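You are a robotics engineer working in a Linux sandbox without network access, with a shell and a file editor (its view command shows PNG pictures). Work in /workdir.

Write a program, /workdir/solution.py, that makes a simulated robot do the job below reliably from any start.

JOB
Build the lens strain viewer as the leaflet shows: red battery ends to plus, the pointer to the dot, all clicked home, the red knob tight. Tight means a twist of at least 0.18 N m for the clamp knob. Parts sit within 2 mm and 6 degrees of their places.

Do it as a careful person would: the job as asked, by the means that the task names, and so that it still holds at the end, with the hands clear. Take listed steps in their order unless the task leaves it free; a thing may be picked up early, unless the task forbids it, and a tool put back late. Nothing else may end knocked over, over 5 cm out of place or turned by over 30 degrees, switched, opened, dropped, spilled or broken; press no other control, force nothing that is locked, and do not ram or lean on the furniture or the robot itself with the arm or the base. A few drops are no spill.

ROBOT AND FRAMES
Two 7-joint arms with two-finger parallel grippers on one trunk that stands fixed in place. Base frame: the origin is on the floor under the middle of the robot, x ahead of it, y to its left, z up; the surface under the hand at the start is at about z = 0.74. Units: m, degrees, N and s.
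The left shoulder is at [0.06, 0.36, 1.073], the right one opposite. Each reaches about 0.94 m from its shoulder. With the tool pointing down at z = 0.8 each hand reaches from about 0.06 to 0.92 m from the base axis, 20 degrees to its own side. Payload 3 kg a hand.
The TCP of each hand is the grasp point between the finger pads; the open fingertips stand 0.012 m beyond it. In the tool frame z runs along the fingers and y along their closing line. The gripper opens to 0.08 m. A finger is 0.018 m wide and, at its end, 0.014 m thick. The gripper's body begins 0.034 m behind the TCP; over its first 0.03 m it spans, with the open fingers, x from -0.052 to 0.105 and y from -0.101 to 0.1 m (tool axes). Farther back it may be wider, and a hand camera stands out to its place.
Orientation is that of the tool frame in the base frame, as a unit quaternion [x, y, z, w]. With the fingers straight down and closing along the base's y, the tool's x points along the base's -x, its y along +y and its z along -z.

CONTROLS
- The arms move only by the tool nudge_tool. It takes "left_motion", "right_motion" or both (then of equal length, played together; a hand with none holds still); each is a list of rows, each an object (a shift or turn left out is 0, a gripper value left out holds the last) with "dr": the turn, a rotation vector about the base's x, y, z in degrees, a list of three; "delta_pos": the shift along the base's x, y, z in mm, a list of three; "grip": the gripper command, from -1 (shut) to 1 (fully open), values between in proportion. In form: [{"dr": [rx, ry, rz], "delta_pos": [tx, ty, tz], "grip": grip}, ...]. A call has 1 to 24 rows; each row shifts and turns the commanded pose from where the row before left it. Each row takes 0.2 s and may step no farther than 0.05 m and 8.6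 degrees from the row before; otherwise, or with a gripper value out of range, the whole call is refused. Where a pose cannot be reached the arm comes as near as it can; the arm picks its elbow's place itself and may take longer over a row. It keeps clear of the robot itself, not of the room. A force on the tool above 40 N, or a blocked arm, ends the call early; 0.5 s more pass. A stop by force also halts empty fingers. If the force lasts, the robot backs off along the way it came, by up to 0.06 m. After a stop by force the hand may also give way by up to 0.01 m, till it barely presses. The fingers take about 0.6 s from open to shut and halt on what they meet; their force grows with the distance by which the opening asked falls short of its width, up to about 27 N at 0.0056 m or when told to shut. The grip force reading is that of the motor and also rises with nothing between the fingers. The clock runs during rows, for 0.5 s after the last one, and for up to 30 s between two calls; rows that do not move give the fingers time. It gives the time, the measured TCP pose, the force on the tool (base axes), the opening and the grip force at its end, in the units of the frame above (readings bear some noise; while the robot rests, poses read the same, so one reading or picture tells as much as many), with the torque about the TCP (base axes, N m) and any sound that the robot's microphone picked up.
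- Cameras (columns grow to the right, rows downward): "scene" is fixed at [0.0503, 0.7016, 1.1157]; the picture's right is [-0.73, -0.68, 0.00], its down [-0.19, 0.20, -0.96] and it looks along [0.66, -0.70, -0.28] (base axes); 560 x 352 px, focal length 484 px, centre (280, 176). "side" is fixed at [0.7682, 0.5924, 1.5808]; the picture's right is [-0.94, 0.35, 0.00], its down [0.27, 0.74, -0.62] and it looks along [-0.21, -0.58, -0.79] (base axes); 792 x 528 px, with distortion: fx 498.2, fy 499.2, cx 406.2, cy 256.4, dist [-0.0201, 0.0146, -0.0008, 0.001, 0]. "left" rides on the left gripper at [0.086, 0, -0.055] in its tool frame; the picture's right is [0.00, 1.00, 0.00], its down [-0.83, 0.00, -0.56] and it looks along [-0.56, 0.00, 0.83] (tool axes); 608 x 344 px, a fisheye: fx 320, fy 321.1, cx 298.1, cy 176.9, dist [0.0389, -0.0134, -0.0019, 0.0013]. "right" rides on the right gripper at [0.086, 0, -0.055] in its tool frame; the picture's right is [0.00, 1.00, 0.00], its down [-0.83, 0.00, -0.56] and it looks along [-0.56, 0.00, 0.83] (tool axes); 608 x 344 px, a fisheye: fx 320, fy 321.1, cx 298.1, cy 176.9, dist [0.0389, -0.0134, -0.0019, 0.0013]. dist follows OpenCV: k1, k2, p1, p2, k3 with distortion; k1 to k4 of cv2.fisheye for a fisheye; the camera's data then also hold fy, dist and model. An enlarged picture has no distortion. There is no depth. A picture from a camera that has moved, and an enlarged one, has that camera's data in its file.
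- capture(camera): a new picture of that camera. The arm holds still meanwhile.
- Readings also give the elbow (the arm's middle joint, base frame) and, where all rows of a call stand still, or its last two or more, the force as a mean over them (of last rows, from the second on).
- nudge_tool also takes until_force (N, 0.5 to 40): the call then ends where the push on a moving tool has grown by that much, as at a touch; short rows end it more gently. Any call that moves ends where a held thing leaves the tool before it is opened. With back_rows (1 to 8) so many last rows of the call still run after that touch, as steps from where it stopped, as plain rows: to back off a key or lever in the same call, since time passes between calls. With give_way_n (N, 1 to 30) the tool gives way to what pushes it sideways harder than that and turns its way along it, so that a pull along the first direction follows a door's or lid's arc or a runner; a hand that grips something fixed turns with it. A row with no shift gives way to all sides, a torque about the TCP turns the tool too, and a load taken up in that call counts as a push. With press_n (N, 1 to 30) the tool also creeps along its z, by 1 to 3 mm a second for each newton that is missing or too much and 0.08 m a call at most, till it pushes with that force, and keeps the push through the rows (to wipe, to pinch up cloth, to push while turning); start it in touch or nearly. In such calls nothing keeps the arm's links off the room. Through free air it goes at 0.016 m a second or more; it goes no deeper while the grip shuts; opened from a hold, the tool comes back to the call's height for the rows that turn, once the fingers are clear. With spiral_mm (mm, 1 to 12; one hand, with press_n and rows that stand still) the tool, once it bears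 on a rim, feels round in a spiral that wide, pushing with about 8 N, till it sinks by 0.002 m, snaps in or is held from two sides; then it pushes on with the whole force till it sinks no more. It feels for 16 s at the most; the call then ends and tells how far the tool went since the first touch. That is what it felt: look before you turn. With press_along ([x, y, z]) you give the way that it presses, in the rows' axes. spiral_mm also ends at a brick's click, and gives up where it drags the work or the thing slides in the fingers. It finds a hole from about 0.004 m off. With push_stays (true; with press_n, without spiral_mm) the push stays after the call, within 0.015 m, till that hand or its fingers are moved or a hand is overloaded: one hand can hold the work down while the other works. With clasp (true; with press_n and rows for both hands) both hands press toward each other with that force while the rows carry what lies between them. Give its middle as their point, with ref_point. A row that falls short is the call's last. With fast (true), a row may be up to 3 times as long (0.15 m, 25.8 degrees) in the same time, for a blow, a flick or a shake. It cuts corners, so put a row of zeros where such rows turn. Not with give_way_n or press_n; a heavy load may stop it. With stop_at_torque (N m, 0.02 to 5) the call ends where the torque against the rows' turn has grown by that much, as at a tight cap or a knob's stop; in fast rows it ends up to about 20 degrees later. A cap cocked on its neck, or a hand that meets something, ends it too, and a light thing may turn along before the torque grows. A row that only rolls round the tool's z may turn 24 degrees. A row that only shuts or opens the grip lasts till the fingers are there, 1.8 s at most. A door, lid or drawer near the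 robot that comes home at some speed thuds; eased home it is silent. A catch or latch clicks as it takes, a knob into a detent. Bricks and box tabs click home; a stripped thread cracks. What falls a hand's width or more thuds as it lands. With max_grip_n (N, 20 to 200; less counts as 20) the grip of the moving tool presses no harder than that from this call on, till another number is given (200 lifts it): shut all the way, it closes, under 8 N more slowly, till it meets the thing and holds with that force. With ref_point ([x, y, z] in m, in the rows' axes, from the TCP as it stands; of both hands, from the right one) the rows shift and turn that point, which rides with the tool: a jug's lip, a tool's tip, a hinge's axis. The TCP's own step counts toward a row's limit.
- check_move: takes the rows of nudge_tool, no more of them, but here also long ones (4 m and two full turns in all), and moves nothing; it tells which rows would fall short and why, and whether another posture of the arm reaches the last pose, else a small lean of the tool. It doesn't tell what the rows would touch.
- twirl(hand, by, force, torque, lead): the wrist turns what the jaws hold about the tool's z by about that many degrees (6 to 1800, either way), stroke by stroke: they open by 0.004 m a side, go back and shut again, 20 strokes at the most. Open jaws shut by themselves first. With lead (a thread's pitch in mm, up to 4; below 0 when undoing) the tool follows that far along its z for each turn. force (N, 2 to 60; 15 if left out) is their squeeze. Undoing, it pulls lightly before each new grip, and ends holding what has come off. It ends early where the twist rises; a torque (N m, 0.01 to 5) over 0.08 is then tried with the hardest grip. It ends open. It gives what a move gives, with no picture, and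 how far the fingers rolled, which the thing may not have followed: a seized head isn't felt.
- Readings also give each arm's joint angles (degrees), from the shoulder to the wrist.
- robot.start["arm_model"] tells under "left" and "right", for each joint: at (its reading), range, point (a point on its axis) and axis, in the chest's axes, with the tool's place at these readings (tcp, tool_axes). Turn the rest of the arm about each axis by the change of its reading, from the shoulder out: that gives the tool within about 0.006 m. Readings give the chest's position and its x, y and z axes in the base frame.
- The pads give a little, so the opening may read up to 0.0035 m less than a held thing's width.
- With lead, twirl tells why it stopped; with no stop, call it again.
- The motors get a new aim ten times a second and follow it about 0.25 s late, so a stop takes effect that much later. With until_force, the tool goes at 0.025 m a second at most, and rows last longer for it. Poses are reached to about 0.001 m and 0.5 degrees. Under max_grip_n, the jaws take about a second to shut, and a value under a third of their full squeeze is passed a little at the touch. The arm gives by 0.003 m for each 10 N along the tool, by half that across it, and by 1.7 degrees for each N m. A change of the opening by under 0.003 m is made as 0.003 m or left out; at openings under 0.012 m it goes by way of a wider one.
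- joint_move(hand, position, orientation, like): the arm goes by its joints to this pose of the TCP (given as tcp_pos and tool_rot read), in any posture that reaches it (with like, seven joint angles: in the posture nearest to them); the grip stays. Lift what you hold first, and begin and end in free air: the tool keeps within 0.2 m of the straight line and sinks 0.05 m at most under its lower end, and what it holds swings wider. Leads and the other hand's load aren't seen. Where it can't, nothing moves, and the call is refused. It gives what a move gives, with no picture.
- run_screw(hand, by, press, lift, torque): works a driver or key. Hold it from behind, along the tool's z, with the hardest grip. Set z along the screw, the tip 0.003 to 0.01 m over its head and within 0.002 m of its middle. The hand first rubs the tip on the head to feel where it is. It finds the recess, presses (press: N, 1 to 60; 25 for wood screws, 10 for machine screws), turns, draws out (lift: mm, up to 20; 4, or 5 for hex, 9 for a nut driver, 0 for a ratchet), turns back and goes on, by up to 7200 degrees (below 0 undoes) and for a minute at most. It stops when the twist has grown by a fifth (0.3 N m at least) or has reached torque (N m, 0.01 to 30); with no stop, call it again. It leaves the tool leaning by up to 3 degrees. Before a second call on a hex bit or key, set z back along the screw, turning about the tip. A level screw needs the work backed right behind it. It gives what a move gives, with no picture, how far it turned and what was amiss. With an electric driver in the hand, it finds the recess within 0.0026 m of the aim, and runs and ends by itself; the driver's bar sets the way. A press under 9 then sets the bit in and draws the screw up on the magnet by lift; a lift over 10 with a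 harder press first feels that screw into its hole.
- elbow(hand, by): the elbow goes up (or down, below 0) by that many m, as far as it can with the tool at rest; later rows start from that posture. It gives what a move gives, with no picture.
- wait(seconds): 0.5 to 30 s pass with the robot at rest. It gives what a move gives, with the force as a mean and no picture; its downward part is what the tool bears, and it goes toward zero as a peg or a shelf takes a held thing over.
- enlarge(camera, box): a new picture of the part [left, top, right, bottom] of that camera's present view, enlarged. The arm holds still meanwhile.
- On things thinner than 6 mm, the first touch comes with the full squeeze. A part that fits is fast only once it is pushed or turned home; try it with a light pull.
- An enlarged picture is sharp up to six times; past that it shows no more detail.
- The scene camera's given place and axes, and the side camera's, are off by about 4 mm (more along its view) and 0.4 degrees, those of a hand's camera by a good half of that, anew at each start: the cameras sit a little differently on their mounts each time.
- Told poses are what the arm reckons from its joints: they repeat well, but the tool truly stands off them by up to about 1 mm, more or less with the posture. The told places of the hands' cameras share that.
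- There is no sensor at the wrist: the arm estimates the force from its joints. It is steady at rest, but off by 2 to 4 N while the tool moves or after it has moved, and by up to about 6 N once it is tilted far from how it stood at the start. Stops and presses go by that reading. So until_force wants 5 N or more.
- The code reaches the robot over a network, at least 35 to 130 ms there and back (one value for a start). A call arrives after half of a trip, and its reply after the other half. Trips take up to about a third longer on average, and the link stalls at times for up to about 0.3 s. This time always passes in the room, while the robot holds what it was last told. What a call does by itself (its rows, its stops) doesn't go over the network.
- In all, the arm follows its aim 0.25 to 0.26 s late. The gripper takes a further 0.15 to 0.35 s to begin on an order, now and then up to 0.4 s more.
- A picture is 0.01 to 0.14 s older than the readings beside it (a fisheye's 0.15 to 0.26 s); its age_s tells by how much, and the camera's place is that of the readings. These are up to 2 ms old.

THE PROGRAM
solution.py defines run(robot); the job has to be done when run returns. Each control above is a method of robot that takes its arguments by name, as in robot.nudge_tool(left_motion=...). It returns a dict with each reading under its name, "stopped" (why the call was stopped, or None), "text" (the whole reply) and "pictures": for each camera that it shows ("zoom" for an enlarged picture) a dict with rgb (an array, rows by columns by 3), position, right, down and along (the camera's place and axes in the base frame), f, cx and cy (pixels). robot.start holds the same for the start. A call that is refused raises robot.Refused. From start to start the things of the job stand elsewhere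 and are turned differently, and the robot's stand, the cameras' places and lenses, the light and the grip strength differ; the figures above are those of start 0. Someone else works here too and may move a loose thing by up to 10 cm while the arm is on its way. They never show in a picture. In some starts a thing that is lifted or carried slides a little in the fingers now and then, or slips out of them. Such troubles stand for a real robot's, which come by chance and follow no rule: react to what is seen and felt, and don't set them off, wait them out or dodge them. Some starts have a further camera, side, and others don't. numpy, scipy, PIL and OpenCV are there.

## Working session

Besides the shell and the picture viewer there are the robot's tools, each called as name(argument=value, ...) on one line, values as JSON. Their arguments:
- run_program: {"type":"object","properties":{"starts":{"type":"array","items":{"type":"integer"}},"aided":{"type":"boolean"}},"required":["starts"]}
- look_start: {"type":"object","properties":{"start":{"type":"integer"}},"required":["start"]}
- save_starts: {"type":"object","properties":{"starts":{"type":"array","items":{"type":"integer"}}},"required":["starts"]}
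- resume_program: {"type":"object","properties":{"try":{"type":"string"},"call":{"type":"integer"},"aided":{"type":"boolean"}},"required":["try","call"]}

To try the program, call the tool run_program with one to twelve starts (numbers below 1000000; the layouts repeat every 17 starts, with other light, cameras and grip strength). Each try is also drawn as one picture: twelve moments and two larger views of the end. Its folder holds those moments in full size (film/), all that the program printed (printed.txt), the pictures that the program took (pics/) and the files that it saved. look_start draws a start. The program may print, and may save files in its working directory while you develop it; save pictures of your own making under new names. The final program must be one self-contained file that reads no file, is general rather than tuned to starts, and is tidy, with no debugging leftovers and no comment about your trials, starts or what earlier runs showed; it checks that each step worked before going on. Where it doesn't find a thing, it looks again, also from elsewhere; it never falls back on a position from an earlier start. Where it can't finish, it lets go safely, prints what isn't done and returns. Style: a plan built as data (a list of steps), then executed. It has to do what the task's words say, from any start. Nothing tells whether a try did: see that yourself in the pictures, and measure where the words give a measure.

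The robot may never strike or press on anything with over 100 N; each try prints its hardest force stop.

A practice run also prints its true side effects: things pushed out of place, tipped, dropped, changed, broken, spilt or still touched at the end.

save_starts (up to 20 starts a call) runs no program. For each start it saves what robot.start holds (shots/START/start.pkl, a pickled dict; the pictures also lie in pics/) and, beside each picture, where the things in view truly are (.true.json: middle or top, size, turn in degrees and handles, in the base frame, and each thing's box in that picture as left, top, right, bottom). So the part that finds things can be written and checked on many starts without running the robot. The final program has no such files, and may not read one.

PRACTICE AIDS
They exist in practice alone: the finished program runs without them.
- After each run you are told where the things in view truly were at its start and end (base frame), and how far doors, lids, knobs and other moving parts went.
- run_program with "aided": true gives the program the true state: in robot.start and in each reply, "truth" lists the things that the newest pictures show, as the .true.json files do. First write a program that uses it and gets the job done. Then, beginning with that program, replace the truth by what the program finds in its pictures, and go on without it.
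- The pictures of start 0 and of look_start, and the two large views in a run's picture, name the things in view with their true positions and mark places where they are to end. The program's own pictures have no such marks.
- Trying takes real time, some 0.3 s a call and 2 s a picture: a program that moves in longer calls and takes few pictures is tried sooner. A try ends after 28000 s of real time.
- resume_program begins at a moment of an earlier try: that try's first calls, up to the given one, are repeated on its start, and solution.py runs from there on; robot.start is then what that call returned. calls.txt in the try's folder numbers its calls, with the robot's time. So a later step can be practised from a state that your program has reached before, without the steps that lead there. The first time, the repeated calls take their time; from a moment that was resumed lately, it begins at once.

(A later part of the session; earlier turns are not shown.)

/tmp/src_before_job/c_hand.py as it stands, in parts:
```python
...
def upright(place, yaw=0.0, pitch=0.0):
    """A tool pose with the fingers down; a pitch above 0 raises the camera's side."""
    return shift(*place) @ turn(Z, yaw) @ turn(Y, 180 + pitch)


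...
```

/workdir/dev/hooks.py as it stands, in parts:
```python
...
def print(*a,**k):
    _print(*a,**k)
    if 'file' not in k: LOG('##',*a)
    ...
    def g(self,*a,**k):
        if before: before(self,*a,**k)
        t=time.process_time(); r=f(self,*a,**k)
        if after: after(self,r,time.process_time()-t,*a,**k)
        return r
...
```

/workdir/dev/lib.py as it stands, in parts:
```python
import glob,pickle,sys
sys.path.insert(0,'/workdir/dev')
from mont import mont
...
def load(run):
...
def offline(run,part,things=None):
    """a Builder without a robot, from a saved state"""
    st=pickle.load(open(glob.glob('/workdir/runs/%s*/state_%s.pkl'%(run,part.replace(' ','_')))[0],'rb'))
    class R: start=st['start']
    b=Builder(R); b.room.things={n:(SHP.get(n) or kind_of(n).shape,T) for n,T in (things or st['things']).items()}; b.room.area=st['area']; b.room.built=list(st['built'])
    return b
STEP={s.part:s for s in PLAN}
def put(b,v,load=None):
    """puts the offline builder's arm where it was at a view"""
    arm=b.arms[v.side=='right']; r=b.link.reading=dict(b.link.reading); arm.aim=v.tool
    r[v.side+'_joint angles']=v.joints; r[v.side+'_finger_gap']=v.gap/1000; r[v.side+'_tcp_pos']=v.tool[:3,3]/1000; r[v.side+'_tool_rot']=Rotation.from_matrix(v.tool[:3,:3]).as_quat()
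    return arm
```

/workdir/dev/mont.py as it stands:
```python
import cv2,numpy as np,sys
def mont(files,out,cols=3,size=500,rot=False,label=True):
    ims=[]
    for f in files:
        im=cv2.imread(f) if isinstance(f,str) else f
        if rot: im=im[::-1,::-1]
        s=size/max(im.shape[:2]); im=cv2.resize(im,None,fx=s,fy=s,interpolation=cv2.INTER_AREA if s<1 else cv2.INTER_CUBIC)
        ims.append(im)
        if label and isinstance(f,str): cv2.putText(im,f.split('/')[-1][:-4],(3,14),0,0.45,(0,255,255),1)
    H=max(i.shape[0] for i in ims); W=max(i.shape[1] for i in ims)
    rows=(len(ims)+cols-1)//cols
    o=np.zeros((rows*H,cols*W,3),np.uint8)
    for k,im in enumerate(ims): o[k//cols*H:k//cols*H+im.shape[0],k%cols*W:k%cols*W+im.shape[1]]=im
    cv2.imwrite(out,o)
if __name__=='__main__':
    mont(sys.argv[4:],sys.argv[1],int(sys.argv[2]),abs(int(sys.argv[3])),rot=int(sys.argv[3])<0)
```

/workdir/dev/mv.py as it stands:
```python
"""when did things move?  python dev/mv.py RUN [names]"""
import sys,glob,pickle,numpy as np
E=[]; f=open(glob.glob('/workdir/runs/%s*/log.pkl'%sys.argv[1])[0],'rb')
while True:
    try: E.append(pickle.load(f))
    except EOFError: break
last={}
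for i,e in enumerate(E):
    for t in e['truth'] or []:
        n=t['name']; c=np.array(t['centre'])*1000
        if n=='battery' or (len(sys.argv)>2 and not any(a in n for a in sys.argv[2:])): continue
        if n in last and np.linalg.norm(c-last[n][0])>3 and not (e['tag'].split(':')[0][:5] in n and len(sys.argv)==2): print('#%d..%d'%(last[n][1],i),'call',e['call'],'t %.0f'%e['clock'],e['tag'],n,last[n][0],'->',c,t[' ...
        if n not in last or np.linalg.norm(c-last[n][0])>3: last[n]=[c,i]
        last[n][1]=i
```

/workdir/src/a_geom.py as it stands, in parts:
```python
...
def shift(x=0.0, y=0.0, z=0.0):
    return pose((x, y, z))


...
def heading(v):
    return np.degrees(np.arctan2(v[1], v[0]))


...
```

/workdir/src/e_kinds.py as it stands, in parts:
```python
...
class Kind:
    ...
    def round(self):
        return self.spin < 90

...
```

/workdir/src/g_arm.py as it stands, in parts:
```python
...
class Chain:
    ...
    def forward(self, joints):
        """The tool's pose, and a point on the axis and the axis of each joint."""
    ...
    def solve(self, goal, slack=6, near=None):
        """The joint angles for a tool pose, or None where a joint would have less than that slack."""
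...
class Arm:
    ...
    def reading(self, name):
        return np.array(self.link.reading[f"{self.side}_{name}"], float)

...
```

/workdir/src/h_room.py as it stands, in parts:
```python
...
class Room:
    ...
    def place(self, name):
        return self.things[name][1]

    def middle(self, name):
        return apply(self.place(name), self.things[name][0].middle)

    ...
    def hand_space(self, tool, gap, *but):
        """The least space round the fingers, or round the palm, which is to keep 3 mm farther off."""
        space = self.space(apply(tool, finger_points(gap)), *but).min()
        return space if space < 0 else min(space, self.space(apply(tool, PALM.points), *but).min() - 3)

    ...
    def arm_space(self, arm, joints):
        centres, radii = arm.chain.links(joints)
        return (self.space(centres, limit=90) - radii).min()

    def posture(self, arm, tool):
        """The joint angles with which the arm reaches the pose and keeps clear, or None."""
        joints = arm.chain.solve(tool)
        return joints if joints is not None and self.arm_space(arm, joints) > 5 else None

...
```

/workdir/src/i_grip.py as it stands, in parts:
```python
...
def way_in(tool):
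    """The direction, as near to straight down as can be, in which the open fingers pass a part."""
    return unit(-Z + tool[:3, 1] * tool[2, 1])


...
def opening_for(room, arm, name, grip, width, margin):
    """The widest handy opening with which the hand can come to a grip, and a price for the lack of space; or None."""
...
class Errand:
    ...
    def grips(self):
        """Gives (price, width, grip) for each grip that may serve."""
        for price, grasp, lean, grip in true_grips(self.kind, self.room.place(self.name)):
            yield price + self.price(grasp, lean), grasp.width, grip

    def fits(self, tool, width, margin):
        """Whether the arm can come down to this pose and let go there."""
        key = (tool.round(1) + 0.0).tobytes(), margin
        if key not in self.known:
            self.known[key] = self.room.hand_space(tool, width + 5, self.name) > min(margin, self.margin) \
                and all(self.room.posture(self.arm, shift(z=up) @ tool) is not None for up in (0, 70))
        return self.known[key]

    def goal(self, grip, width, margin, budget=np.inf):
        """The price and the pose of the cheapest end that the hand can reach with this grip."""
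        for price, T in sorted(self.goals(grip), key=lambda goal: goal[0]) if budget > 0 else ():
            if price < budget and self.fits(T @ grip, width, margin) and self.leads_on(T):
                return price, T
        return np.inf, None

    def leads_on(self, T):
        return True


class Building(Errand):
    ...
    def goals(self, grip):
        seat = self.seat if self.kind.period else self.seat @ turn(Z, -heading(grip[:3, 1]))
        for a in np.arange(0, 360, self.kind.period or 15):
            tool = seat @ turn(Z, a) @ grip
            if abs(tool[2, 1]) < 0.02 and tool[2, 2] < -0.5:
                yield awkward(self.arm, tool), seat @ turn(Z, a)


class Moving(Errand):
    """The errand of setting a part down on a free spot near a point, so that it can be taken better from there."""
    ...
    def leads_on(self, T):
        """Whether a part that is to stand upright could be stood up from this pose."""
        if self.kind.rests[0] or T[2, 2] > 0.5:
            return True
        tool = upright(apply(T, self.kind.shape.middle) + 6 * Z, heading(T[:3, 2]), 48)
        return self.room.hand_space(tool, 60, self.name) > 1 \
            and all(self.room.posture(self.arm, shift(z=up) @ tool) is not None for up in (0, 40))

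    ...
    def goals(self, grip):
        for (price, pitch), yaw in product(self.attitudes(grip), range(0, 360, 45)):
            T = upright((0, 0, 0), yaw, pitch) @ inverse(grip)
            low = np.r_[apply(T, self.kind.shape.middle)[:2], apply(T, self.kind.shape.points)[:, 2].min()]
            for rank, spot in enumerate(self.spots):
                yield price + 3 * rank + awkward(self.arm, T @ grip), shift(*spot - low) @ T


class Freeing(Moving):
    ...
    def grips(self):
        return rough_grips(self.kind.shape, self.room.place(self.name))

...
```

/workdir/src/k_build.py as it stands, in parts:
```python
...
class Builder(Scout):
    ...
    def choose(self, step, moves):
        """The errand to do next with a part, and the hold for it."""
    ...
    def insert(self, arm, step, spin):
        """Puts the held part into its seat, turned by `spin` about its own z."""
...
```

run_program(starts=[71,72,73,74,75,76], aided=true)

```text
start 71: the program ran to its end; ended at 277 s after 167 calls; force stops 0; side effects: none; picture: runs/034_start71/film.png
truly, at the start (base frame, m): diffuser cup middle [0.503, -0.243, 0.766], turned 7.0 degrees; teal filter ring middle [0.527, -0.356, 0.756], turned 130.0 degrees; filter arm middle [0.556, 0.378, 0.771], turned -88.0 degrees; yellow filter ring middle [0.44, -0.348, 0.761], turned -22.0 degrees; eyepiece middle [0.462, -0.138, 0.766], turned 30.0 degrees; battery middle [0.681, 0.227, 0.747], turned -77.0 degrees; battery middle [0.543, 0.159, 0.747], turned 164.0 degrees; battery cover middle [0.45, 0.398, 0.761], turned 63.0 degrees; lamp module middle [0.575, -0.049, 0.751], turned 64.0 degrees; square column middle [0.556, 0.256, 0.821], turned -88.0 degrees; clamp knob middle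 [0.366, -0.291, 0.753], turned 108.0 degrees; dimmer knob middle [0.555, -0.188, 0.76], turned 24.0 degrees; left strain viewer parts board middle [0.482, 0.333, 0.755], turned -88.0 degrees; viewer housing middle [0.529, 0.055, 0.764], turned -90.0 degrees; right strain viewer parts board middle [0.499, -0.225, 0.75], turned -90.0 degrees; strain viewer leaflet middle [0.83, 0.136, 0.873], turned -76.0 degrees
truly, at the end (base frame, m): diffuser cup middle [0.503, -0.243, 0.766], turned 7.0 degrees; teal filter ring middle [0.527, -0.356, 0.756], turned 130.0 degrees; filter arm middle [0.556, 0.378, 0.771], turned -88.0 degrees; yellow filter ring middle [0.44, -0.348, 0.761], turned -22.0 degrees; eyepiece middle [0.462, -0.138, 0.766], turned 30.0 degrees; battery middle [0.681, 0.419, 0.747], turned -131.0 degrees; battery middle [0.543, 0.159, 0.747], turned 164.0 degrees; battery cover middle [0.45, 0.398, 0.761], turned 63.0 degrees; lamp module middle [0.575, -0.049, 0.751], turned 64.0 degrees; square column middle [0.556, 0.256, 0.821], turned -88.0 degrees; clamp knob middle [0.366, -0.291, 0.753], turned 108.0 degrees; dimmer knob middle [0.555, -0.188, 0.76], turned 24.0 degrees
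battery 1: the left arm has no clear way
battery 1: the left arm has no clear way
battery 1: the left arm has no clear way
battery 1: the left arm has no clear way
battery 1: the left arm has no clear way
battery 1: the left arm has no clear way
battery 1: the left arm has no clear way
battery 1: the left arm has no clear way
Not done: battery 1, battery 2, cover, dimmer knob, lamp, diffuser cup, teal ring, column, filter arm, clamp knob, yellow ring, eyepiece

start 72: the program ran to its end; ended at 1015 s after 591 calls; force stops 0; side effects: none; picture: runs/034_start72/film.png
truly, at the start (base frame, m): diffuser cup middle [0.491, -0.305, 0.766], turned 104.0 degrees; teal filter ring middle [0.474, -0.387, 0.757], turned 112.0 degrees; filter arm middle [0.626, 0.254, 0.771], turned -86.0 degrees; yellow filter ring middle [0.472, -0.21, 0.756], turned 108.0 degrees; eyepiece middle [0.649, -0.453, 0.766], turned 77.0 degrees; battery middle [0.518, 0.325, 0.759], turned -168.0 degrees; battery middle [0.516, 0.271, 0.759], turned -151.0 degrees; battery cover middle [0.513, 0.11, 0.761], turned -156.0 degrees; lamp module middle [0.61, -0.381, 0.763], turned 51.0 degrees; square column middle [0.63, 0.132, 0.821], turned -86.0 degrees; clamp knob middle [0.705, -0.256, 0.759], turned 59.0 degrees; dimmer knob middle [0.705, -0.186, 0.752], turned -3.0 degrees; right strain viewer parts board middle [0.605, -0.333, 0.75], turned -91.0 degrees; left strain viewer parts board middle [0.554, 0.207, 0.755], turned -86.0 degrees; viewer housing middle [0.629, -0.045, 0.764], turned -90.0 degrees; strain viewer leaflet middle [0.884, -0.092, 0.873], turned -88.0 degrees
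truly, at the end (base frame, m): diffuser cup middle [0.66, -0.045, 0.792], turned 107.0 degrees; teal filter ring middle [0.66, -0.045, 0.804], turned 160.0 degrees; filter arm middle [0.659, -0.018, 0.87], turned -90.0 degrees; yellow filter ring middle [0.66, -0.045, 0.87], turned -1.0 degrees; eyepiece middle [0.66, -0.045, 0.886], turned 77.0 degrees; battery middle [0.591, -0.017, 0.766], turned -91.0 degrees; battery middle [0.592, -0.074, 0.766], turned -90.0 degrees; battery cover middle [0.592, -0.046, 0.783], turned 90.0 degrees; lamp module middle [0.66, -0.045, 0.79], turned 90.0 degrees; square column middle [0.659, 0.023, 0.829], turned -90.0 degrees; clamp knob middle [0.659, 0.023, 0.89], turned 115.0 degrees; dimmer knob middle [0.662, -0.111, 0.786], turned -90.0 degrees
battery 1: built in
battery 2: built in
cover: built in
dimmer knob: built in
lamp: built in
diffuser cup: built in
teal ring: built in
column: built in
filter arm: built in
clamp knob: built in
yellow ring: built in
eyepiece: built in

start 73: the program ran to its end; ended at 1526 s after 1040 calls; force stops 0; side effects: none; picture: runs/034_start73/film.png
truly, at the start (base frame, m): diffuser cup middle [0.638, -0.34, 0.766], turned 43.0 degrees; teal filter ring middle [0.482, -0.317, 0.758], turned 75.0 degrees; filter arm middle [0.602, 0.416, 0.771], turned -85.0 degrees; yellow filter ring middle [0.67, -0.214, 0.761], turned -155.0 degrees; eyepiece middle [0.535, -0.22, 0.766], turned 80.0 degrees; battery middle [0.509, 0.149, 0.747], turned 37.0 degrees; battery middle [0.362, 0.402, 0.747], turned -139.0 degrees; battery cover middle [0.529, 0.314, 0.761], turned -91.0 degrees; lamp module middle [0.527, -0.11, 0.763], turned -58.0 degrees; square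 column middle [0.608, 0.294, 0.821], turned -85.0 degrees; clamp knob middle [0.462, -0.155, 0.759], turned 92.0 degrees; dimmer knob middle [0.433, -0.112, 0.752], turned 83.0 degrees; left strain viewer parts board middle [0.531, 0.368, 0.755], turned -85.0 degrees; viewer housing middle [0.579, 0.055, 0.764], turned -90.0 degrees; right strain viewer parts board middle [0.568, -0.219, 0.75], turned -96.0 degrees; strain viewer leaflet middle [0.836, -0.067, 0.873], turned -95.0 degrees
truly, at the end (base frame, m): diffuser cup middle [0.611, 0.056, 0.792], turned 37.0 degrees; teal filter ring middle [0.611, 0.056, 0.804], turned 75.0 degrees; filter arm middle [0.609, 0.083, 0.87], turned -93.0 degrees; yellow filter ring middle [0.609, 0.056, 0.87], turned -113.0 degrees; eyepiece middle [0.535, -0.22, 0.766], turned 80.0 degrees; battery middle [0.544, 0.084, 0.767], turned -90.0 degrees; battery middle [0.544, 0.027, 0.767], turned -89.0 degrees; battery cover middle [0.544, 0.056, 0.783], turned -90.0 degrees; lamp module middle [0.612, 0.056, 0.79], turned -90.0 degrees; square column middle [0.612, 0.124, 0.829], turned -90.0 degrees; clamp knob middle [0.612, 0.124, 0.89], turned 74.0 degrees; dimmer knob middle [0.614, -0.01, 0.786], turned -90.0 degrees
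battery 1: built in
battery 2: built in
cover: built in
dimmer knob: built in
lamp: built in
diffuser cup: built in
teal ring: built in
column: built in
filter arm: built in
clamp knob: built in
yellow ring: the filter arm did not stay in its place
yellow ring: it does not sit in its seat
yellow ring: the filter arm did not stay in its place
yellow ring: it does not sit in its seat
yellow ring: it does not sit in its seat
yellow ring: it does not sit in its seat
yellow ring: the filter arm does not show well under it
yellow ring: it does not sit in its seat
Not done: yellow ring, eyepiece

start 74: the program ran to its end; ended at 970 s after 592 calls; force stops 0; side effects: none; picture: runs/034_start74/film.png
truly, at the start (base frame, m): diffuser cup middle [0.524, -0.209, 0.766], turned -120.0 degrees; teal filter ring middle [0.491, -0.329, 0.758], turned 85.0 degrees; filter arm middle [0.657, 0.412, 0.771], turned -83.0 degrees; yellow filter ring middle [0.713, -0.174, 0.757], turned -49.0 degrees; eyepiece middle [0.6, -0.32, 0.766], turned -87.0 degrees; battery middle [0.54, 0.376, 0.759], turned 134.0 degrees; battery middle [0.79, 0.368, 0.747], turned -48.0 degrees; battery cover middle [0.514, 0.236, 0.761], turned 172.0 degrees; lamp module middle [0.514, -0.122, 0.762], turned -93.0 degrees; square column middle [0.666, 0.29, 0.821], turned -83.0 degrees; clamp knob middle [0.64, -0.256, 0.759], turned -125.0 degrees; dimmer knob middle [0.59, -0.084, 0.752], turned -3.0 degrees; left strain viewer parts board middle [0.588, 0.361, 0.755], turned -83.0 degrees; viewer housing middle [0.629, 0.055, 0.764], turned -90.0 degrees; right strain viewer parts board middle [0.575, -0.226, 0.75], turned -93.0 degrees; strain viewer leaflet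 middle [0.919, 0.011, 0.873], turned -97.0 degrees
truly, at the end (base frame, m): diffuser cup middle [0.657, 0.057, 0.792], turned -116.0 degrees; teal filter ring middle [0.657, 0.057, 0.804], turned 92.0 degrees; filter arm middle [0.657, 0.084, 0.87], turned -89.0 degrees; yellow filter ring middle [0.658, 0.057, 0.87], turned 2.0 degrees; eyepiece middle [0.658, 0.057, 0.886], turned -86.0 degrees; battery middle [0.59, 0.027, 0.766], turned -89.0 degrees; battery middle [0.589, 0.084, 0.766], turned -88.0 degrees; battery cover middle [0.59, 0.055, 0.783], turned 91.0 degrees; lamp module middle [0.658, 0.056, 0.79], turned -89.0 degrees; square column middle [0.657, 0.125, 0.829], turned -89.0 degrees; clamp knob middle [0.657, 0.125, 0.89], turned -135.0 degrees; dimmer knob middle [0.661, -0.009, 0.786], turned -89.0 degrees
battery 1: built in
battery 2: built in
cover: built in
dimmer knob: built in
lamp: built in
diffuser cup: built in
teal ring: built in
column: built in
filter arm: built in
clamp knob: built in
yellow ring: built in
eyepiece: built in

start 75: the program ran to its end; ended at 1048 s after 643 calls; force stops 1, the hardest at 40 N; side effects: none; picture: runs/034_start75/film.png
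truly, at the start (base frame, m): diffuser cup middle [0.492, -0.413, 0.761], turned -90.0 degrees; teal filter ring middle [0.581, -0.393, 0.758], turned 117.0 degrees; filter arm middle [0.615, 0.323, 0.771], turned -95.0 degrees; yellow filter ring middle [0.567, -0.309, 0.761], turned 123.0 degrees; eyepiece middle [0.662, -0.388, 0.766], turned 97.0 degrees; battery middle [0.442, 0.17, 0.759], turned 34.0 degrees; battery middle [0.69, 0.249, 0.747], turned -98.0 degrees; battery cover middle [0.521, 0.297, 0.761], turned 110.0 degrees; lamp module middle [0.41, -0.154, 0.751], turned 137.0 degrees; square column middle [0.6, 0.202, 0.821], turned -95.0 degrees; clamp knob middle [0.528, -0.215, 0.759], turned -147.0 degrees; dimmer knob middle [0.677, -0.259, 0.76], turned 134.0 degrees; right strain viewer parts board middle [0.57, -0.27, 0.75], turned -88.0 degrees; left strain viewer parts board middle [0.537, 0.287, 0.755], turned -95.0 degrees; viewer housing middle [0.579, 0.005, 0.764], turned -90.0 degrees
truly, at the end (base frame, m): diffuser cup middle [0.608, 0.004, 0.792], turned -136.0 degrees; teal filter ring middle [0.609, 0.004, 0.804], turned 117.0 degrees; filter arm middle [0.609, 0.031, 0.87], turned -89.0 degrees; yellow filter ring middle [0.609, 0.004, 0.87], turned 125.0 degrees; eyepiece middle [0.609, 0.004, 0.886], turned 98.0 degrees; battery middle [0.541, -0.026, 0.767], turned -90.0 degrees; battery middle [0.54, 0.031, 0.766], turned -90.0 degrees; battery cover middle [0.541, 0.003, 0.783], turned 91.0 degrees; lamp module middle [0.609, 0.004, 0.79], turned 91.0 degrees; square column middle [0.608, 0.072, 0.829], turned -179.0 degrees; clamp knob middle [0.608, 0.072, 0.89], turned -146.0 degrees; dimmer knob middle [0.612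, -0.062, 0.786], turned -89.0 degrees
battery 1: built in
battery 2: built in
cover: built in
dimmer knob: built in
lamp: built in
diffuser cup: built in
teal ring: built in
column: built in
filter arm: built in
clamp knob: built in
yellow ring: built in
eyepiece: built in

start 76: the program ran to its end; ended at 2600 s after 1544 calls; force stops 0; side effects: none; picture: runs/034_start76/film.png
truly, at the start (base frame, m): diffuser cup middle [0.5, -0.227, 0.766], turned -151.0 degrees; teal filter ring middle [0.678, -0.386, 0.758], turned 148.0 degrees; filter arm middle [0.653, 0.304, 0.771], turned -90.0 degrees; yellow filter ring middle [0.496, -0.341, 0.761], turned 0.0 degrees; eyepiece middle [0.594, -0.37, 0.766], turned 168.0 degrees; battery middle [0.517, 0.164, 0.759], turned -41.0 degrees; battery middle [0.596, 0.18, 0.759], turned -66.0 degrees; battery cover middle [0.563, 0.311, 0.761], turned -90.0 degrees; lamp module middle [0.772, -0.209, 0.751], turned -159.0 degrees; square column middle [0.649, 0.182, 0.821], turned -90.0 degrees; clamp knob middle [0.602, -0.265, 0.759], turned -118.0 degrees; dimmer knob middle [0.668, -0.253, 0.76], turned -24.0 degrees; right strain viewer parts board middle [0.595, -0.279, 0.75], turned -93.0 degrees; left strain viewer parts board middle [0.579, 0.261, 0.755], turned -90.0 degrees; viewer housing middle [0.629, 0.005, 0.764], turned -90.0 degrees
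truly, at the end (base frame, m): diffuser cup middle [0.5, -0.227, 0.766], turned -151.0 degrees; teal filter ring middle [0.678, -0.386, 0.758], turned 148.0 degrees; filter arm middle [0.653, 0.304, 0.771], turned -90.0 degrees; yellow filter ring middle [0.496, -0.341, 0.761], turned 0.0 degrees; eyepiece middle [0.594, -0.37, 0.766], turned 168.0 degrees; battery middle [0.591, -0.024, 0.766], turned -90.0 degrees; battery middle [0.591, 0.033, 0.766], turned -91.0 degrees; battery cover middle [0.591, 0.005, 0.783], turned -90.0 degrees; lamp module middle [0.721, -0.492, 0.751], turned -148.0 degrees; square column middle [0.649, 0.182, 0.821], turned -90.0 degrees; clamp knob middle [0.602, -0.265, 0.759], turned -118.0 degrees; dimmer knob middle [0.661, -0.061, 0.786], turned -90.0 degrees
battery 1: built in
battery 2: it is no longer where it was
battery 2: built in
cover: built in
dimmer knob: built in
lamp: it does not come to lie so that it can be built in
lamp: it does not come to lie so that it can be built in
lamp: it does not come to lie so that it can be built in
lamp: it does not come to lie so that it can be built in
lamp: it does not come to lie so that it can be built in
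lamp: it does not come to lie so that it can be built in
lamp: it does not come to lie so that it can be built in
lamp: it does not come to lie so that it can be built in
Not done: lamp, diffuser cup, teal ring, column, filter arm, clamp knob, yellow ring, eyepiece
```

```bash
cd /workdir && python dev/sm.py 034 | cut -c1-190
```

```text
034_start71 built 0 real  367
  63 battery| choose Freeing left 6s price 10 play 18 tilt 0>0 goal [680. 420. 747.] tilt 91
  94 battery| ## battery 1: the left arm has no clear way
  104 battery| ## battery 1: the left arm has no clear way
  114 battery| ## battery 1: the left arm has no clear way
  123 battery| choose Building left 1s price 57 play 18 tilt 12>12 goal [492. 27. 765.] tilt 90
  124 battery| ## battery 1: the left arm has no clear way
  133 battery| choose Building left 1s price 83 play 18 tilt 12>12 goal [492. 27. 765.] tilt 90
  134 battery| ## battery 1: the left arm has no clear way
  143 battery| choose Building left 1s price 87 play 18 tilt 12>12 goal [492. 27. 765.] tilt 90
  144 battery| ## battery 1: the left arm has no clear way
  153 battery| choose Building left 1s price 113 play 18 tilt 12>12 goal [492. 27. 765.] tilt 90
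  154 battery| ## battery 1: the left arm has no clear way
  163 battery| choose Building left 1s price 117 play 18 tilt 12>12 goal [492. 27. 765.] tilt 90
  164 battery| ## battery 1: the left arm has no clear way
  165 battery| ## Not done: battery 1, battery 2, cover, dimmer knob, lamp, diffuser cup, teal ring, column, filter arm, clamp knob, yellow ring, eyepiece
034_start72 built 12 real  1254
  52 | spot clamp knob [20] #0.. 7s at [ 706. -256. 758.] tilt 10 yaw 179 | err [ 0.9 0.2 -1.4] true tilt 0 yaw 59
  126 battery| lower False height 10.2 off [ 0. -0.1]
  207 dimmer | choose Moving right 1s price 73 play 18 tilt 6>6 goal [ 596. -287. 764.] tilt 90
  234 dimmer | choose Moving right 2s price 36 play 18 tilt 48>36 goal [ 662. -321. 753.] tilt 6
034_start73 built 10 real  1890
  104 battery| choose Freeing left 7s price 8 play 18 tilt 0>0 goal [451. 179. 747.] tilt 90
  152 battery| lower False height 10.4 off [-0. -0.4]
  231 dimmer | choose Moving right 3s price 52 play 18 tilt 48>30 goal [ 473. -421. 742.] tilt 12
  509 clamp k| inspect clamp knob None 1s MISSING
  577 yellow | fit sight_support #107 0.52 [-1.7 0.4 -0. 0. -0. -0.5]
  579 yellow | lower False height 8.0 off [0.9 0.5]
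  581 yellow | fit sight_support #108 0.43 [-0.8 0.6 -0. -0. -0. 0. ]
  585 yellow | ## yellow ring: the filter arm did not stay in its place
  618 yellow | fit sight_support #114 0.57 [-1.9 0.7 0. 0. -0. -0.6]
  621 yellow | lower False height 7.5 off [0.6 0.2]
  623 yellow | fit sight_support #115 0.51 [-1.6 0.9 0. 0. 0. -0.6]
  627 yellow | fit sight_support #117 0.46 [-1.9 0.7 -0. 0. -0. -0.6]
  635 yellow | fit sight_support #120 0.43 [-1.5 0.8 -0. 0. -0. -0.2]
  643 yellow | fit sight_support #123 0.54 [-2. 0.8 0. 0. -0. -0.5]
  659 yellow | fit sits #125,126 0.81 [-3.9 -0.3 0.1 -0.1 -2.1 0. ]
  659 yellow | ## yellow ring: it does not sit in its seat
  687 yellow | fit sight_support #132 0.49 [-1.4 0.2 -0. 0. 0. -0.4]
  695 yellow | fit sight_support #135 0.55 [-1.8 1.1 0. -0. -0. -0.3]
  697 yellow | lower False height 7.2 off [0.3 0.7]
  699 yellow | fit sight_support #136 0.45 [-0.8 0.6 -0.1 -0. 0. 0.2]
  703 yellow | ## yellow ring: the filter arm did not stay in its place
  731 yellow | fit sight_support #142 0.50 [-1.5 0.3 -0. 0. 0. -0.5]
  738 yellow | lower False height 7.4 off [-0.1 0.1]
  740 yellow | fit sight_support #143 0.50 [-1.1 0.2 -0.1 -0. -0. -0.1]
  744 yellow | fit sight_support #145 0.47 [-1.8 0.5 -0. 0. -0. -0.4]
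  752 yellow | fit sight_support #148 0.50 [-1.4 0.8 0. -0. -0. -0.4]
  757 yellow | lower False height 7.2 off [ 4.1 -7.6]
  759 yellow | fit sight_support #149 0.51 [-1. 0.5 -0. 0. -0. -0.2]
  763 yellow | fit sight_support #151 0.48 [-0.7 0.3 -0.1 0. 0. -0.2]
  772 yellow | fit sight_support #154 0.46 [-1.3 0.3 -0.1 -0. -0. -0. ]
  779 yellow | fit sight_support #157 0.53 [-1.5 0.6 0. -0. -0. -0.1]
  789 yellow | fit sits #158 1.00 [-2.5 0.4 -1.3 0. 0.4 0. ]
  795 yellow | fit sits #159,160 0.42 [-2.3 -0. 1.2 -0.3 0.7 0. ]
  795 yellow | ## yellow ring: it does not sit in its seat
  820 yellow | fit sight_support #166 0.53 [-1. -0.1 -0. 0. -0. -0.3]
  827 yellow | lower False height 8.4 off [ 0.5 -0.6]
  829 yellow | fit sight_support #167 0.53 [-0.6 0. -0. 0. 0. -0. ]
  833 yellow | fit sight_support #169 0.51 [-1. -0. -0.1 0. -0. -0.3]
  841 yellow | fit sits #170 0.99 [-2.7 -1.1 -1.3 0.3 0. -0. ]
  847 yellow | fit sits #171,172 0.41 [-1.7 0.1 1.7 0.2 -0.2 -0. ]
034_start74 built 12 real  1162
  123 battery| lower False height 10.3 off [ 0. -0.1]
  188 dimmer | choose Moving right 2s price 76 play 18 tilt 0>0 goal [510. -41. 752.] tilt 90
  217 dimmer | choose Moving right 3s price 45 play 18 tilt 48>30 goal [500. -43. 742.] tilt 12
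  280 dimmer | push False steps 11 moved
  281 dimmer | fit fitted #54 1.00 [-0.3 0. -2.5 0. -0.9 0. ]
034_start75 built 12 real  1272
  52 | spot filter arm [20] #0.. 9s MISSING
  79 battery| lower False height 15.5 off [ 0.1 -0.8]
  132 battery| lower False height 10.1 off [ 1. -0.4]
  152 battery| ! nudge_tool ['stopped in row 1 (left hand): the force on the tool passed its limit at 40 N (the readings are from after the stop); the commanded pose is now the measured one'
  155 battery| confirmed at [543. 34. 766.] tilt 90 yaw 1 | err [ 1.6 2.1 -0.5] true tilt 173 yaw -90
  249 lamp| choose Freeing right 8s price 8 play 18 tilt 0>0 goal [450. -93. 755.] tilt 180
  281 lamp| choose Moving right 9s price 162 play 18 tilt 47>24 goal [455. -98. 756.] tilt 108
  312 lamp| choose Moving right 5s price 49 play 18 tilt 48>24 goal [449. -94. 744.] tilt 18
  526 filter | fit sits #96 0.76 [ 0.1 -0.8 -2.3 1.6 -0. -0.1]
  596 yellow | lower False height 6.5 off [ 0.3 -0.1]
034_start76 built 4 real  2421
  111 battery| fit pick #25 0.04 [-0. 0.1 -0.2 0.1 0.1 0. ]
  111 battery| ## battery 2: it is no longer where it was
  122 battery| inspect battery 2 None 1s MISSING
  163 battery| lower False height 9.7 off [ 0.6 -0.3]
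  288 lamp| choose Freeing right 16s price 22 play 18 tilt 20>20 goal [ 722. -492. 755.] tilt 179
  317 lamp| choose Freeing right 7s price 7 play 18 tilt 0>0 goal [ 722. -491. 755.] tilt 180
  347 lamp| choose Freeing right 7s price 19 play 18 tilt 0>0 goal [ 722. -491. 755.] tilt 180
  376 lamp| choose Freeing right 7s price 22 play 18 tilt 20>20 goal [ 722. -491. 755.] tilt 180
  412 lamp| choose Freeing right 6s price 10 play 18 tilt 0>0 goal [ 722. -491. 755.] tilt 180
  437 lamp| ## lamp: it does not come to lie so that it can be built in
  446 lamp| choose Freeing right 7s price 10 play 18 tilt 0>0 goal [ 722. -491. 755.] tilt 180
  479 lamp| choose Freeing right 8s price 23 play 18 tilt 20>20 goal [ 722. -491. 755.] tilt 180
  511 lamp| choose Freeing right 8s price 9 play 18 tilt 0>0 goal [ 722. -491. 755.] tilt 180
  544 lamp| choose Freeing right 9s price 22 play 18 tilt 20>20 goal [ 722. -491. 755.] tilt 180
  571 lamp| choose Freeing right 7s price 11 play 18 tilt 0>0 goal [ 722. -491. 755.] tilt 180
  591 lamp| ## lamp: it does not come to lie so that it can be built in
  600 lamp| choose Freeing right 9s price 23 play 18 tilt 20>20 goal [ 722. -491. 755.] tilt 179
  635 lamp| choose Freeing right 8s price 11 play 18 tilt 0>0 goal [ 722. -491. 755.] tilt 179
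  663 lamp| choose Freeing right 9s price 24 play 18 tilt 20>20 goal [ 722. -491. 755.] tilt 180
  693 lamp| choose Freeing right 9s price 13 play 18 tilt 0>0 goal [ 722. -491. 755.] tilt 179
  726 lamp| choose Freeing right 10s price 25 play 18 tilt 0>0 goal [ 722. -491. 755.] tilt 179
  747 lamp| ## lamp: it does not come to lie so that it can be built in
  756 lamp| choose Freeing right 9s price 24 play 18 tilt 20>20 goal [ 722. -491. 755.] tilt 180
  788 lamp| choose Freeing right 9s price 26 play 18 tilt 20>20 goal [ 722. -491. 755.] tilt 179
  823 lamp| choose Freeing right 11s price 29 play 18 tilt 0>0 goal [ 722. -491. 755.] tilt 179
  857 lamp| choose Freeing right 11s price 37 play 18 tilt 40>40 goal [ 722. -491. 755.] tilt 180
  889 lamp| choose Freeing right 10s price 36 play 18 tilt 40>40 goal [ 722. -491. 755.] tilt 179
  909 lamp| ## lamp: it does not come to lie so that it can be built in
  918 lamp| choose Freeing right 10s price 37 play 18 tilt 40>40 goal [ 722. -491. 755.] tilt 180
  950 lamp| choose Freeing right 11s price 37 play 18 tilt 0>0 goal [ 722. -491. 755.] tilt 179
  984 lamp| choose Freeing right 11s price 38 play 18 tilt 40>40 goal [ 722. -491. 755.] tilt 179
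  1018 lamp| choose Freeing right 12s price 38 play 18 tilt 20>20 goal [ 722. -491. 755.] tilt 180
  1050 lamp| choose Freeing right 13s price 39 play 18 tilt 40>40 goal [ 722. -491. 755.] tilt 180
  1071 lamp| ## lamp: it does not come to lie so that it can be built in
  1080 lamp| choose Freeing right 11s price 40 play 18 tilt 40>40 goal [ 722. -491. 755.] tilt 180
  1112 lamp| choose Freeing right 12s price 41 play 18 tilt 0>0 goal [ 722. -491. 755.] tilt 179
  1145 lamp| choose Freeing right 13s price 39 play 18 tilt 20>20 goal [ 722. -491. 755.] tilt 180
  1177 lamp| choose Freeing right 14s price 39 play 18 tilt 40>40 goal [ 722. -491. 755.] tilt 180
  1191 lamp| fit fitted #170 0.54 [-0.5 0. -0.7 -0. -1.4 -0. ]
  1206 lamp| choose Freeing right 12s price 42 play 18 tilt 20>20 goal [ 722. -491. 755.] tilt 180
```

```bash
cd /workdir && sed -n '/===== filter arm/,/## yellow ring: the/p' runs/034_start73/log.txt | cut -c1-230; python dev/mv.py 034_start73 "filter arm" "viewer housing" "square column" | cut -c1-200 | tail -22; sed -n '/===== battery 2/,/## battery 2/p' runs/034_start75/log.txt | cut -c1-230;  sed -n '/===== dimmer/,/## dimmer/p' runs/034_start74/log.txt | cut -c1-230 | tail -12
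```

```text
[461 630] ===== filter arm real 791
[469 640]   inspect filter arm #83,84 1s at [602. 416. 770.] tilt 1 yaw -85 | err [-0.2  0.1 -1. ] true tilt 0 yaw -85
[469 640]   choose Building left 0s price 3 play 18 tilt 1>0 goal [610. 122. 858.] tilt 0
[473 644]     fit pick #85 0.83 [-0.2 -0.8 -0.5 -0.3  0.3  0.2]
[473 644]     fit pick #85,83,84 0.81 [-0.1  0.   0.1 -0.   0.2  0. ]
[482 656]   picked gap 24.5/25.2
[489 664]     fit fitted #87 0.75 [-1.2  0.3  0.2  0.   0.  -0.4]
[490 664]     fit sight_support #88 0.83 [ 0.6  0.4 -0.1 -0.  -0.   0. ]
[497 676]   lower True height -0.2 off [-0.2 -0.2] [-3.  -2.1  3.7]
[497 676]   push True steps -1 moved [0. 0. 0.] max [-3.  -2.1  3.7]
[501 680]     fit sits #89 0.71 [-0.3 -0.9 -1.3  0.9 -0.1  0.1]
[501 680]   confirmed at [609.  81. 870.] tilt 0 yaw -90 | err [-1.  -0.3  0.7] true tilt 2 yaw -90
[501 680] ## filter arm: built in
[501 680] ===== clamp knob real 851
[509 691]   inspect clamp knob None 1s MISSING
[518 703]   spot clamp knob [20, 48, 75] #92.. 2s at [ 537. -164.  758.] tilt 4 yaw 1 | err [ 0.4 -0.3 -0.6] true tilt 0 yaw 91
[524 712]   inspect clamp knob #95,96 1s at [ 537. -164.  759.] tilt 2 yaw 1 | err [ 0.3  0.  -0.4] true tilt 0 yaw 91
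[524 712]   choose Building right 0s price 1 play 18 tilt 2>0 goal [609. 122. 882.] tilt 0
[528 716]     fit pick #97 1.00 [ 0.4  0.6 -0.5  0.   0.  -0. ]
[528 716]     fit pick #97,95,96 0.96 [ 0.1  0.1 -0.  -0.2 -0.2 -0. ]
[533 724]   picked gap 27.2/28.0
[540 731]     fit fitted #99 0.98 [-0.6 -0.   0.1 -0.1 -0.5 -0. ]
[541 731]     fit sight_support #100 0.71 [-0.1 -0.1 -0.1  0.  -0.  -0.1]
[544 736]   lower True height 5.0 off [0.4 0.5] [-0.5  0.4  3.8]
[545 799]     ! twirl ['fingers rolled: 900.0', 'strokes: 7'] [609.8 123.2 899.6] [0.07, -0.09, 0.03]
[546 865]     ! twirl ['fingers rolled: 900.0', 'strokes: 7'] [609.9 123.5 895.4] [-0.11, -0.02, 0.05]
[547 928]     ! twirl ['fingers rolled: 293.0', 'strokes: 8', 'stopped: the twist at the wrist rose to the torque asked for'] [611.2 124.7 895.4] [-0.02, 0.01, 0.14]
[549 930]     fit sits #101 1.00 [ 1.4  1.9 -0.4 -1.2  0.1  0. ]
[549 930]   confirmed at [610. 123. 890.] tilt 0 yaw 0 | err [-1.  -1.1 -0.4] true tilt 0 yaw 74
[549 930] ## clamp knob: built in
[549 930] ===== yellow ring real 1217
[555 939]   inspect yellow ring #102,103 1s at [ 670. -214.  761.] tilt 1 yaw 0 | err [-0.   0.4  0.1] true tilt 0 yaw -155
[555 939]   choose Building right 0s price 2 play 18 tilt 1>0 goal [610.  55. 860.] tilt 0
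[560 948]     fit pick #104 1.00 [ 0.4  0.3 -1.   0.4  0.9 -0. ]
[560 948]     fit pick #104,102,103 0.92 [-0.1  0.2 -0.4 -0.1  1.2 -0. ]
[569 959]   picked gap 51.0/52.0
[576 966]     fit fitted #106 0.99 [-0.2 -0.1 -0.  -0.2 -0.3 -0. ]
[577 966]     fit sight_support #107 0.52 [-1.7  0.4 -0.   0.  -0.  -0.5]
[579 969]   lower False height 8.0 off [0.9 0.5] [-0.8  0.7  2.5]
[581 970]     fit sight_support #108 0.43 [-0.8  0.6 -0.  -0.  -0.   0. ]
[585 976] ## yellow ring: the filter arm did not stay in its place
#78..79 call 444 t 608 column:approach square column [608. 294. 821.] -> [610. 123. 906.] -90.0
#79..80 call 447 t 612 column:sight_load square column [610. 123. 906.] -> [610. 123. 859.] -90.0
#81..82 call 461 t 630 column:confirm square column [610. 123. 859.] -> [610. 122. 829.] -90.0
#85..86 call 486 t 661 filter arm:approach filter arm [602. 416. 771.] -> [610.  81. 953.] -89.0
#86..87 call 489 t 664 filter arm:sight_load filter arm [610.  81. 953.] -> [609.  81. 918.] -89.0
#88..89 call 501 t 680 filter arm:confirm filter arm [609.  81. 918.] -> [610.  81. 869.] -90.0
[94 159] ===== battery 2 real 303
[102 171]   inspect battery 2 #26,27 1s at [690. 250. 747.] tilt 90 yaw -61 | err [0.1 1.  0.2] true tilt 175 yaw -98
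[102 171]   choose Building left 1s price 16 play 12 tilt 0>0 goal [543.  34. 766.] tilt 90
[107 179]     fit pick #28 1.00 [ 0.3  1.3  0.6  0.3 -0.   0.1]
[107 179]     fit pick #28,26,27 0.93 [ 0.1  0.2 -0.4  0.7 -0.1  0.1]
[116 190]   picked gap 13.3/14.0
[124 200]     fit fitted #30 1.00 [ 0.5 -0.1 -0.7  0.  -1.3 -0.1]
[125 200]     fit sight_support #31 0.76 [ 0.1 -0.1 -0.1 -0.   0.  -0. ]
[132 208]   lower False height 10.1 off [ 1.  -0.4] [ 0.4 -0.2  0.3]
[134 210]     fit sight_support #32 0.75 [ 0.5  0.1 -0.1 -0.   0.  -0. ]
[137 212]     fit fitted #33 1.00 [ 0.2 -0.  -0.3 -0.  -0.4  0.1]
[138 212]     fit sight_support #34 0.79 [ 0.2 -0.2 -0.2 -0.  -0.  -0.1]
[142 224]     ! nudge_tool ['the left tool went since the first touch: [-0.0011, -0.0006, -0.0052]', 'stopped in row 4 (left hand): it sank and bears again, or is held from two sides; the commanded pose is now the measured one']
[142 224]   lower True height 5.4 off [-0.4 -1.2] [-3.5 -3.   1.9]
[150 235]     ! nudge_tool ['heard: snap']
[151 236]   push True steps 8 moved [-0.1  0.5 -5.3] max [ 4.1 -5.3 18.8]
[152 238]     ! nudge_tool ['stopped in row 1 (left hand): the force on the tool passed its limit at 40 N (the readings are from after the stop); the commanded pose is now the measured one']
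[155 241]     fit sits #35 0.93 [-1.1 -0.6  1.5  0.2  0.  -0.4]
[155 241]   confirmed at [543.  34. 766.] tilt 90 yaw 1 | err [ 1.6  2.1 -0.5] true tilt 173 yaw -90
[155 241] ## battery 2: built in
[253 379]     fit pick #50,48,49 0.99 [ 0.  -0.   0.   0.1 -0.1 -0. ]
[258 387]   picked gap 23.3/24.0
[265 395]     fit fitted #52 1.00 [-0.3  0.  -0.3  0.  -0.4  0. ]
[266 395]     fit sight_support #53 0.99 [-0.1 -0.2  0.1 -0.   0.   0.1]
[268 398]   lower True height 0.8 off [0.6 0.3] [0.3 0.4 5.5]
[280 415]   push False steps 11 moved [ 0.  -0.2 -2.8] max [ 0.9  1.4 32.3]
[281 415]     fit fitted #54 1.00 [-0.3  0.  -2.5  0.  -0.9  0. ]
[295 434]     ! nudge_tool ['heard: snap']
[296 436]   push True steps 8 moved [-0.4 -0.3 -1.4] max [ 1.3 -1.5 20.6]
[298 438]     fit sits #55 1.00 [-0.4  0.2 -0.4 -0.1 -0.  -0. ]
[298 438]   confirmed at [661. -10. 786.] tilt 0 yaw -180 | err [ 0.1 -0.5 -0.2] true tilt 0 yaw -89
[298 438] ## dimmer knob: built in
```

```bash
cd /workdir && cat > /tmp/t.py <<'E'
import sys; sys.path.insert(0,'/workdir/dev')
from lib import *
V=load('034_start71'); v=V[-1]
b=offline('034_start71','battery 1',v.things); arm=put(b,v); b.heading_known=True
e,h=b.choose(STEP['battery 1'],1); T=b.room.place(e.name)@h.grip; goal=shift(*-40*way_in(T))@T
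b.link.reading['left_finger_gap']=h.opening/1000
room=b.room
print(arm.aim[:3,3],arm.joints,goal[:3,3],heading(goal[:3,1]),room.area.min(0),room.area.max(0),room.place('leaflet')[:3,3])
for up in (0,15,50,105,180,290):
    G=shift(z=up)@goal; j=arm.chain.solve(G,2); F=shift(z=max(0,G[2,3]-arm.aim[2,3]))@arm.aim; f=arm.chain.solve(F,-3,arm.joints)
    print(up,j,'hand %.0f'%room.hand_space(G,h.opening), j is not None and room.arm_space(arm,j),f, room.hand_space(F,h.opening))
    if j is not None and f is not None: print('   ',[(round(room.hand_space(arm.chain.forward(q)[0],h.opening)),round(room.arm_space(arm,q))) for q in np.linspace(f,j,10)])
E
python /tmp/t.py
```

```text
[668.1 429.4 841.9] [ -8.3  29.6   1.8 113.6  -1.2  36.6 -45.7] [681.63 420.58 796.19] -40.696705158923635 [ 299.95 -540.42] [1090.88  653.48] [737.93 120.97 739.8 ]
0 [  -7.62   39.85    0.53  101.67   10.09   47.62 -145.31] hand 2 22.0 [ -8.3  29.6   1.8 113.6  -1.2  36.6 -45.7] 19.0
    [(19, 22), (19, 22), (19, 22), (19, 22), (19, 22), (19, 22), (19, 22), (19, 22), (16, 22), (2, 22)]
15 [  -7.61   38.02    0.5   102.28   10.     48.8  -145.14] hand -1 22.0 [ -8.3  29.6   1.8 113.6  -1.2  36.6 -45.7] 19.0
    [(19, 22), (19, 22), (19, 22), (19, 22), (19, 22), (19, 22), (19, 22), (19, 22), (14, 22), (-1, 22)]
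50 [  -7.66   34.32    0.43  102.61    9.56   52.15 -144.49] hand 3 22.0 [ -8.28  29.14   1.79 113.67  -1.29  37.06 -45.66] 19.0
    [(19, 22), (19, 22), (19, 22), (19, 22), (19, 22), (19, 22), (19, 22), (19, 22), (10, 22), (3, 22)]
105 [  -7.74   29.09    0.35  102.12    8.95   57.84 -143.51] hand 19 22.0 [ -8.27  23.23   1.83 113.49  -0.91  43.14 -45.9 ] 19.0
    [(19, 22), (19, 22), (19, 22), (19, 22), (19, 22), (19, 22), (19, 22), (19, 22), (19, 22), (19, 22)]
180 [  -7.89   23.34    0.29   99.28    8.29   66.35 -142.25] hand 19 22.0 [ -8.3   16.58   1.88 111.14  -0.56  52.13 -46.12] 19.0
    [(19, 22), (19, 22), (19, 22), (19, 22), (19, 22), (19, 22), (19, 22), (19, 22), (19, 22), (19, 22)]
290 [  -8.14   18.4     0.27   90.25    7.69   80.2  -140.48] hand 19 22.0 [ -8.31  10.44   1.92 102.85  -0.27  66.56 -46.29] 19.0
    [(19, 22), (19, 22), (19, 22), (19, 22), (19, 22), (19, 22), (19, 22), (19, 22), (19, 22), (19, 22)]
```

```bash
cd /workdir && cat > /tmp/t.py <<'E'
import sys; sys.path.insert(0,'/workdir/dev')
from lib import *
V=load('034_start76'); v=[v for v in V if v.tag=='lamp:pick'][1]
b=offline('034_start76','lamp',v.things); arm=put(b,v); b.heading_known=True; room=b.room
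print(room.area.round().tolist(), arm.chain.points[0])
e=Moving(room,arm,'lamp',room.middle('lamp')); print(e.spots)
n=0
for price,width,grip in sorted(e.grips(),key=lambda g:g[0]):
    if price==np.inf: break
    tool=room.place('lamp')@grip
    way=opening_for(room,arm,'lamp',grip,width,1)
    if way and n<12:
        n+=1; G=sorted(e.goals(grip),key=lambda g:g[0])
        print('%.0f'%price,'yaw %.0f pitch %.0f'%(heading(tool[:3,1])-90,heading((-tool[2,2],tool[2,0]))),way,len(G),'fits',sum(e.fits(T@grip,width,1) for p,T in G),'leads',sum(e.leads_on(T) for p,T in G),'both',sum(e.fits(T@grip,width,1) and e.leads_on(T) for p,T in G))
# reach map for pitched tools
for pitch in (48,-30):
  print('pitch',pitch)
  for x in (350,450,550,650,750):
    print(x,' | '.join(''.join('#' if all(room.posture(arm,upright((x,y,760+u),yaw,pitch)) is not None for u in (0,70)) else '.' for yaw in range(0,360,30)) for y in (0,-100,-200,-300,-400,-500)))
E
python /tmp/t.py
```

```text
[[1189.0, 374.0], [1175.0, 594.0], [623.0, 602.0], [445.0, 594.0], [404.0, 554.0], [404.0, 552.0], [402.0, 533.0], [402.0, -53.0], [403.0, -393.0], [403.0, -502.0], [404.0, -545.0], [455.0, -586.0], [459.0, -586.0], [635.0, -591.0], [1173.0, -582.0]] [  60.14 -359.98 1072.9 ]
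[array([ 721.87, -491.39,  740.  ]), array([ 641.87, -491.39,  740.  ]), array([ 561.87, -491.39,  740.  ])]
104 yaw -248 pitch 36 (44, 0) 96 fits 0 leads 18 both 0
104 yaw -263 pitch 36 (44, 0) 96 fits 0 leads 18 both 0
104 yaw -233 pitch 36 (44, 0) 96 fits 0 leads 18 both 0
104 yaw 82 pitch 36 (44, 0) 96 fits 0 leads 18 both 0
104 yaw -218 pitch 36 (44, 0) 96 fits 0 leads 18 both 0
104 yaw 67 pitch 36 (44, 0) 96 fits 0 leads 18 both 0
104 yaw -203 pitch 36 (34, 12) 96 fits 0 leads 18 both 0
104 yaw 52 pitch 36 (31.0, 25) 96 fits 0 leads 18 both 0
115 yaw -248 pitch 30 (44, 0) 72 fits 0 leads 14 both 0
115 yaw -263 pitch 30 (44, 0) 72 fits 0 leads 14 both 0
115 yaw -233 pitch 30 (44, 0) 72 fits 0 leads 14 both 0
115 yaw 82 pitch 30 (44, 0) 72 fits 0 leads 14 both 0
pitch 48
350 ########.### | #######.#### | ######...### | #####....### | ####.......# | .###........
450 #######..### | #######.#### | #######.#### | ######.##### | ######.#...# | .####.......
550 ##.####.#### | #######.#### | #######.#### | ######.##### | ######.#...# | .####.......
650 ....###.#### | ..#####.#### | .#####..#### | .#####.##### | ######.#...# | .####.......
750 .....##.##.. | ....###.##.. | ...###..###. | ...###.####. | ...###.#.... | ..####......
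pitch -30
350 ...#######.. | ..########.. | ..#######... | .#.######... | ...#####...# | .......#....
450 .########... | ..#######... | ..#######... | .########... | .#######.... | ............
550 .########... | .########... | ..######.... | .#######.... | .#######.... | ............
650 #######.#..# | ########...# | ########.... | ########.... | ########.... | ............
750 #####.....## | #####.....## | #####.....## | ######....## | ######....## | #.........#.
```

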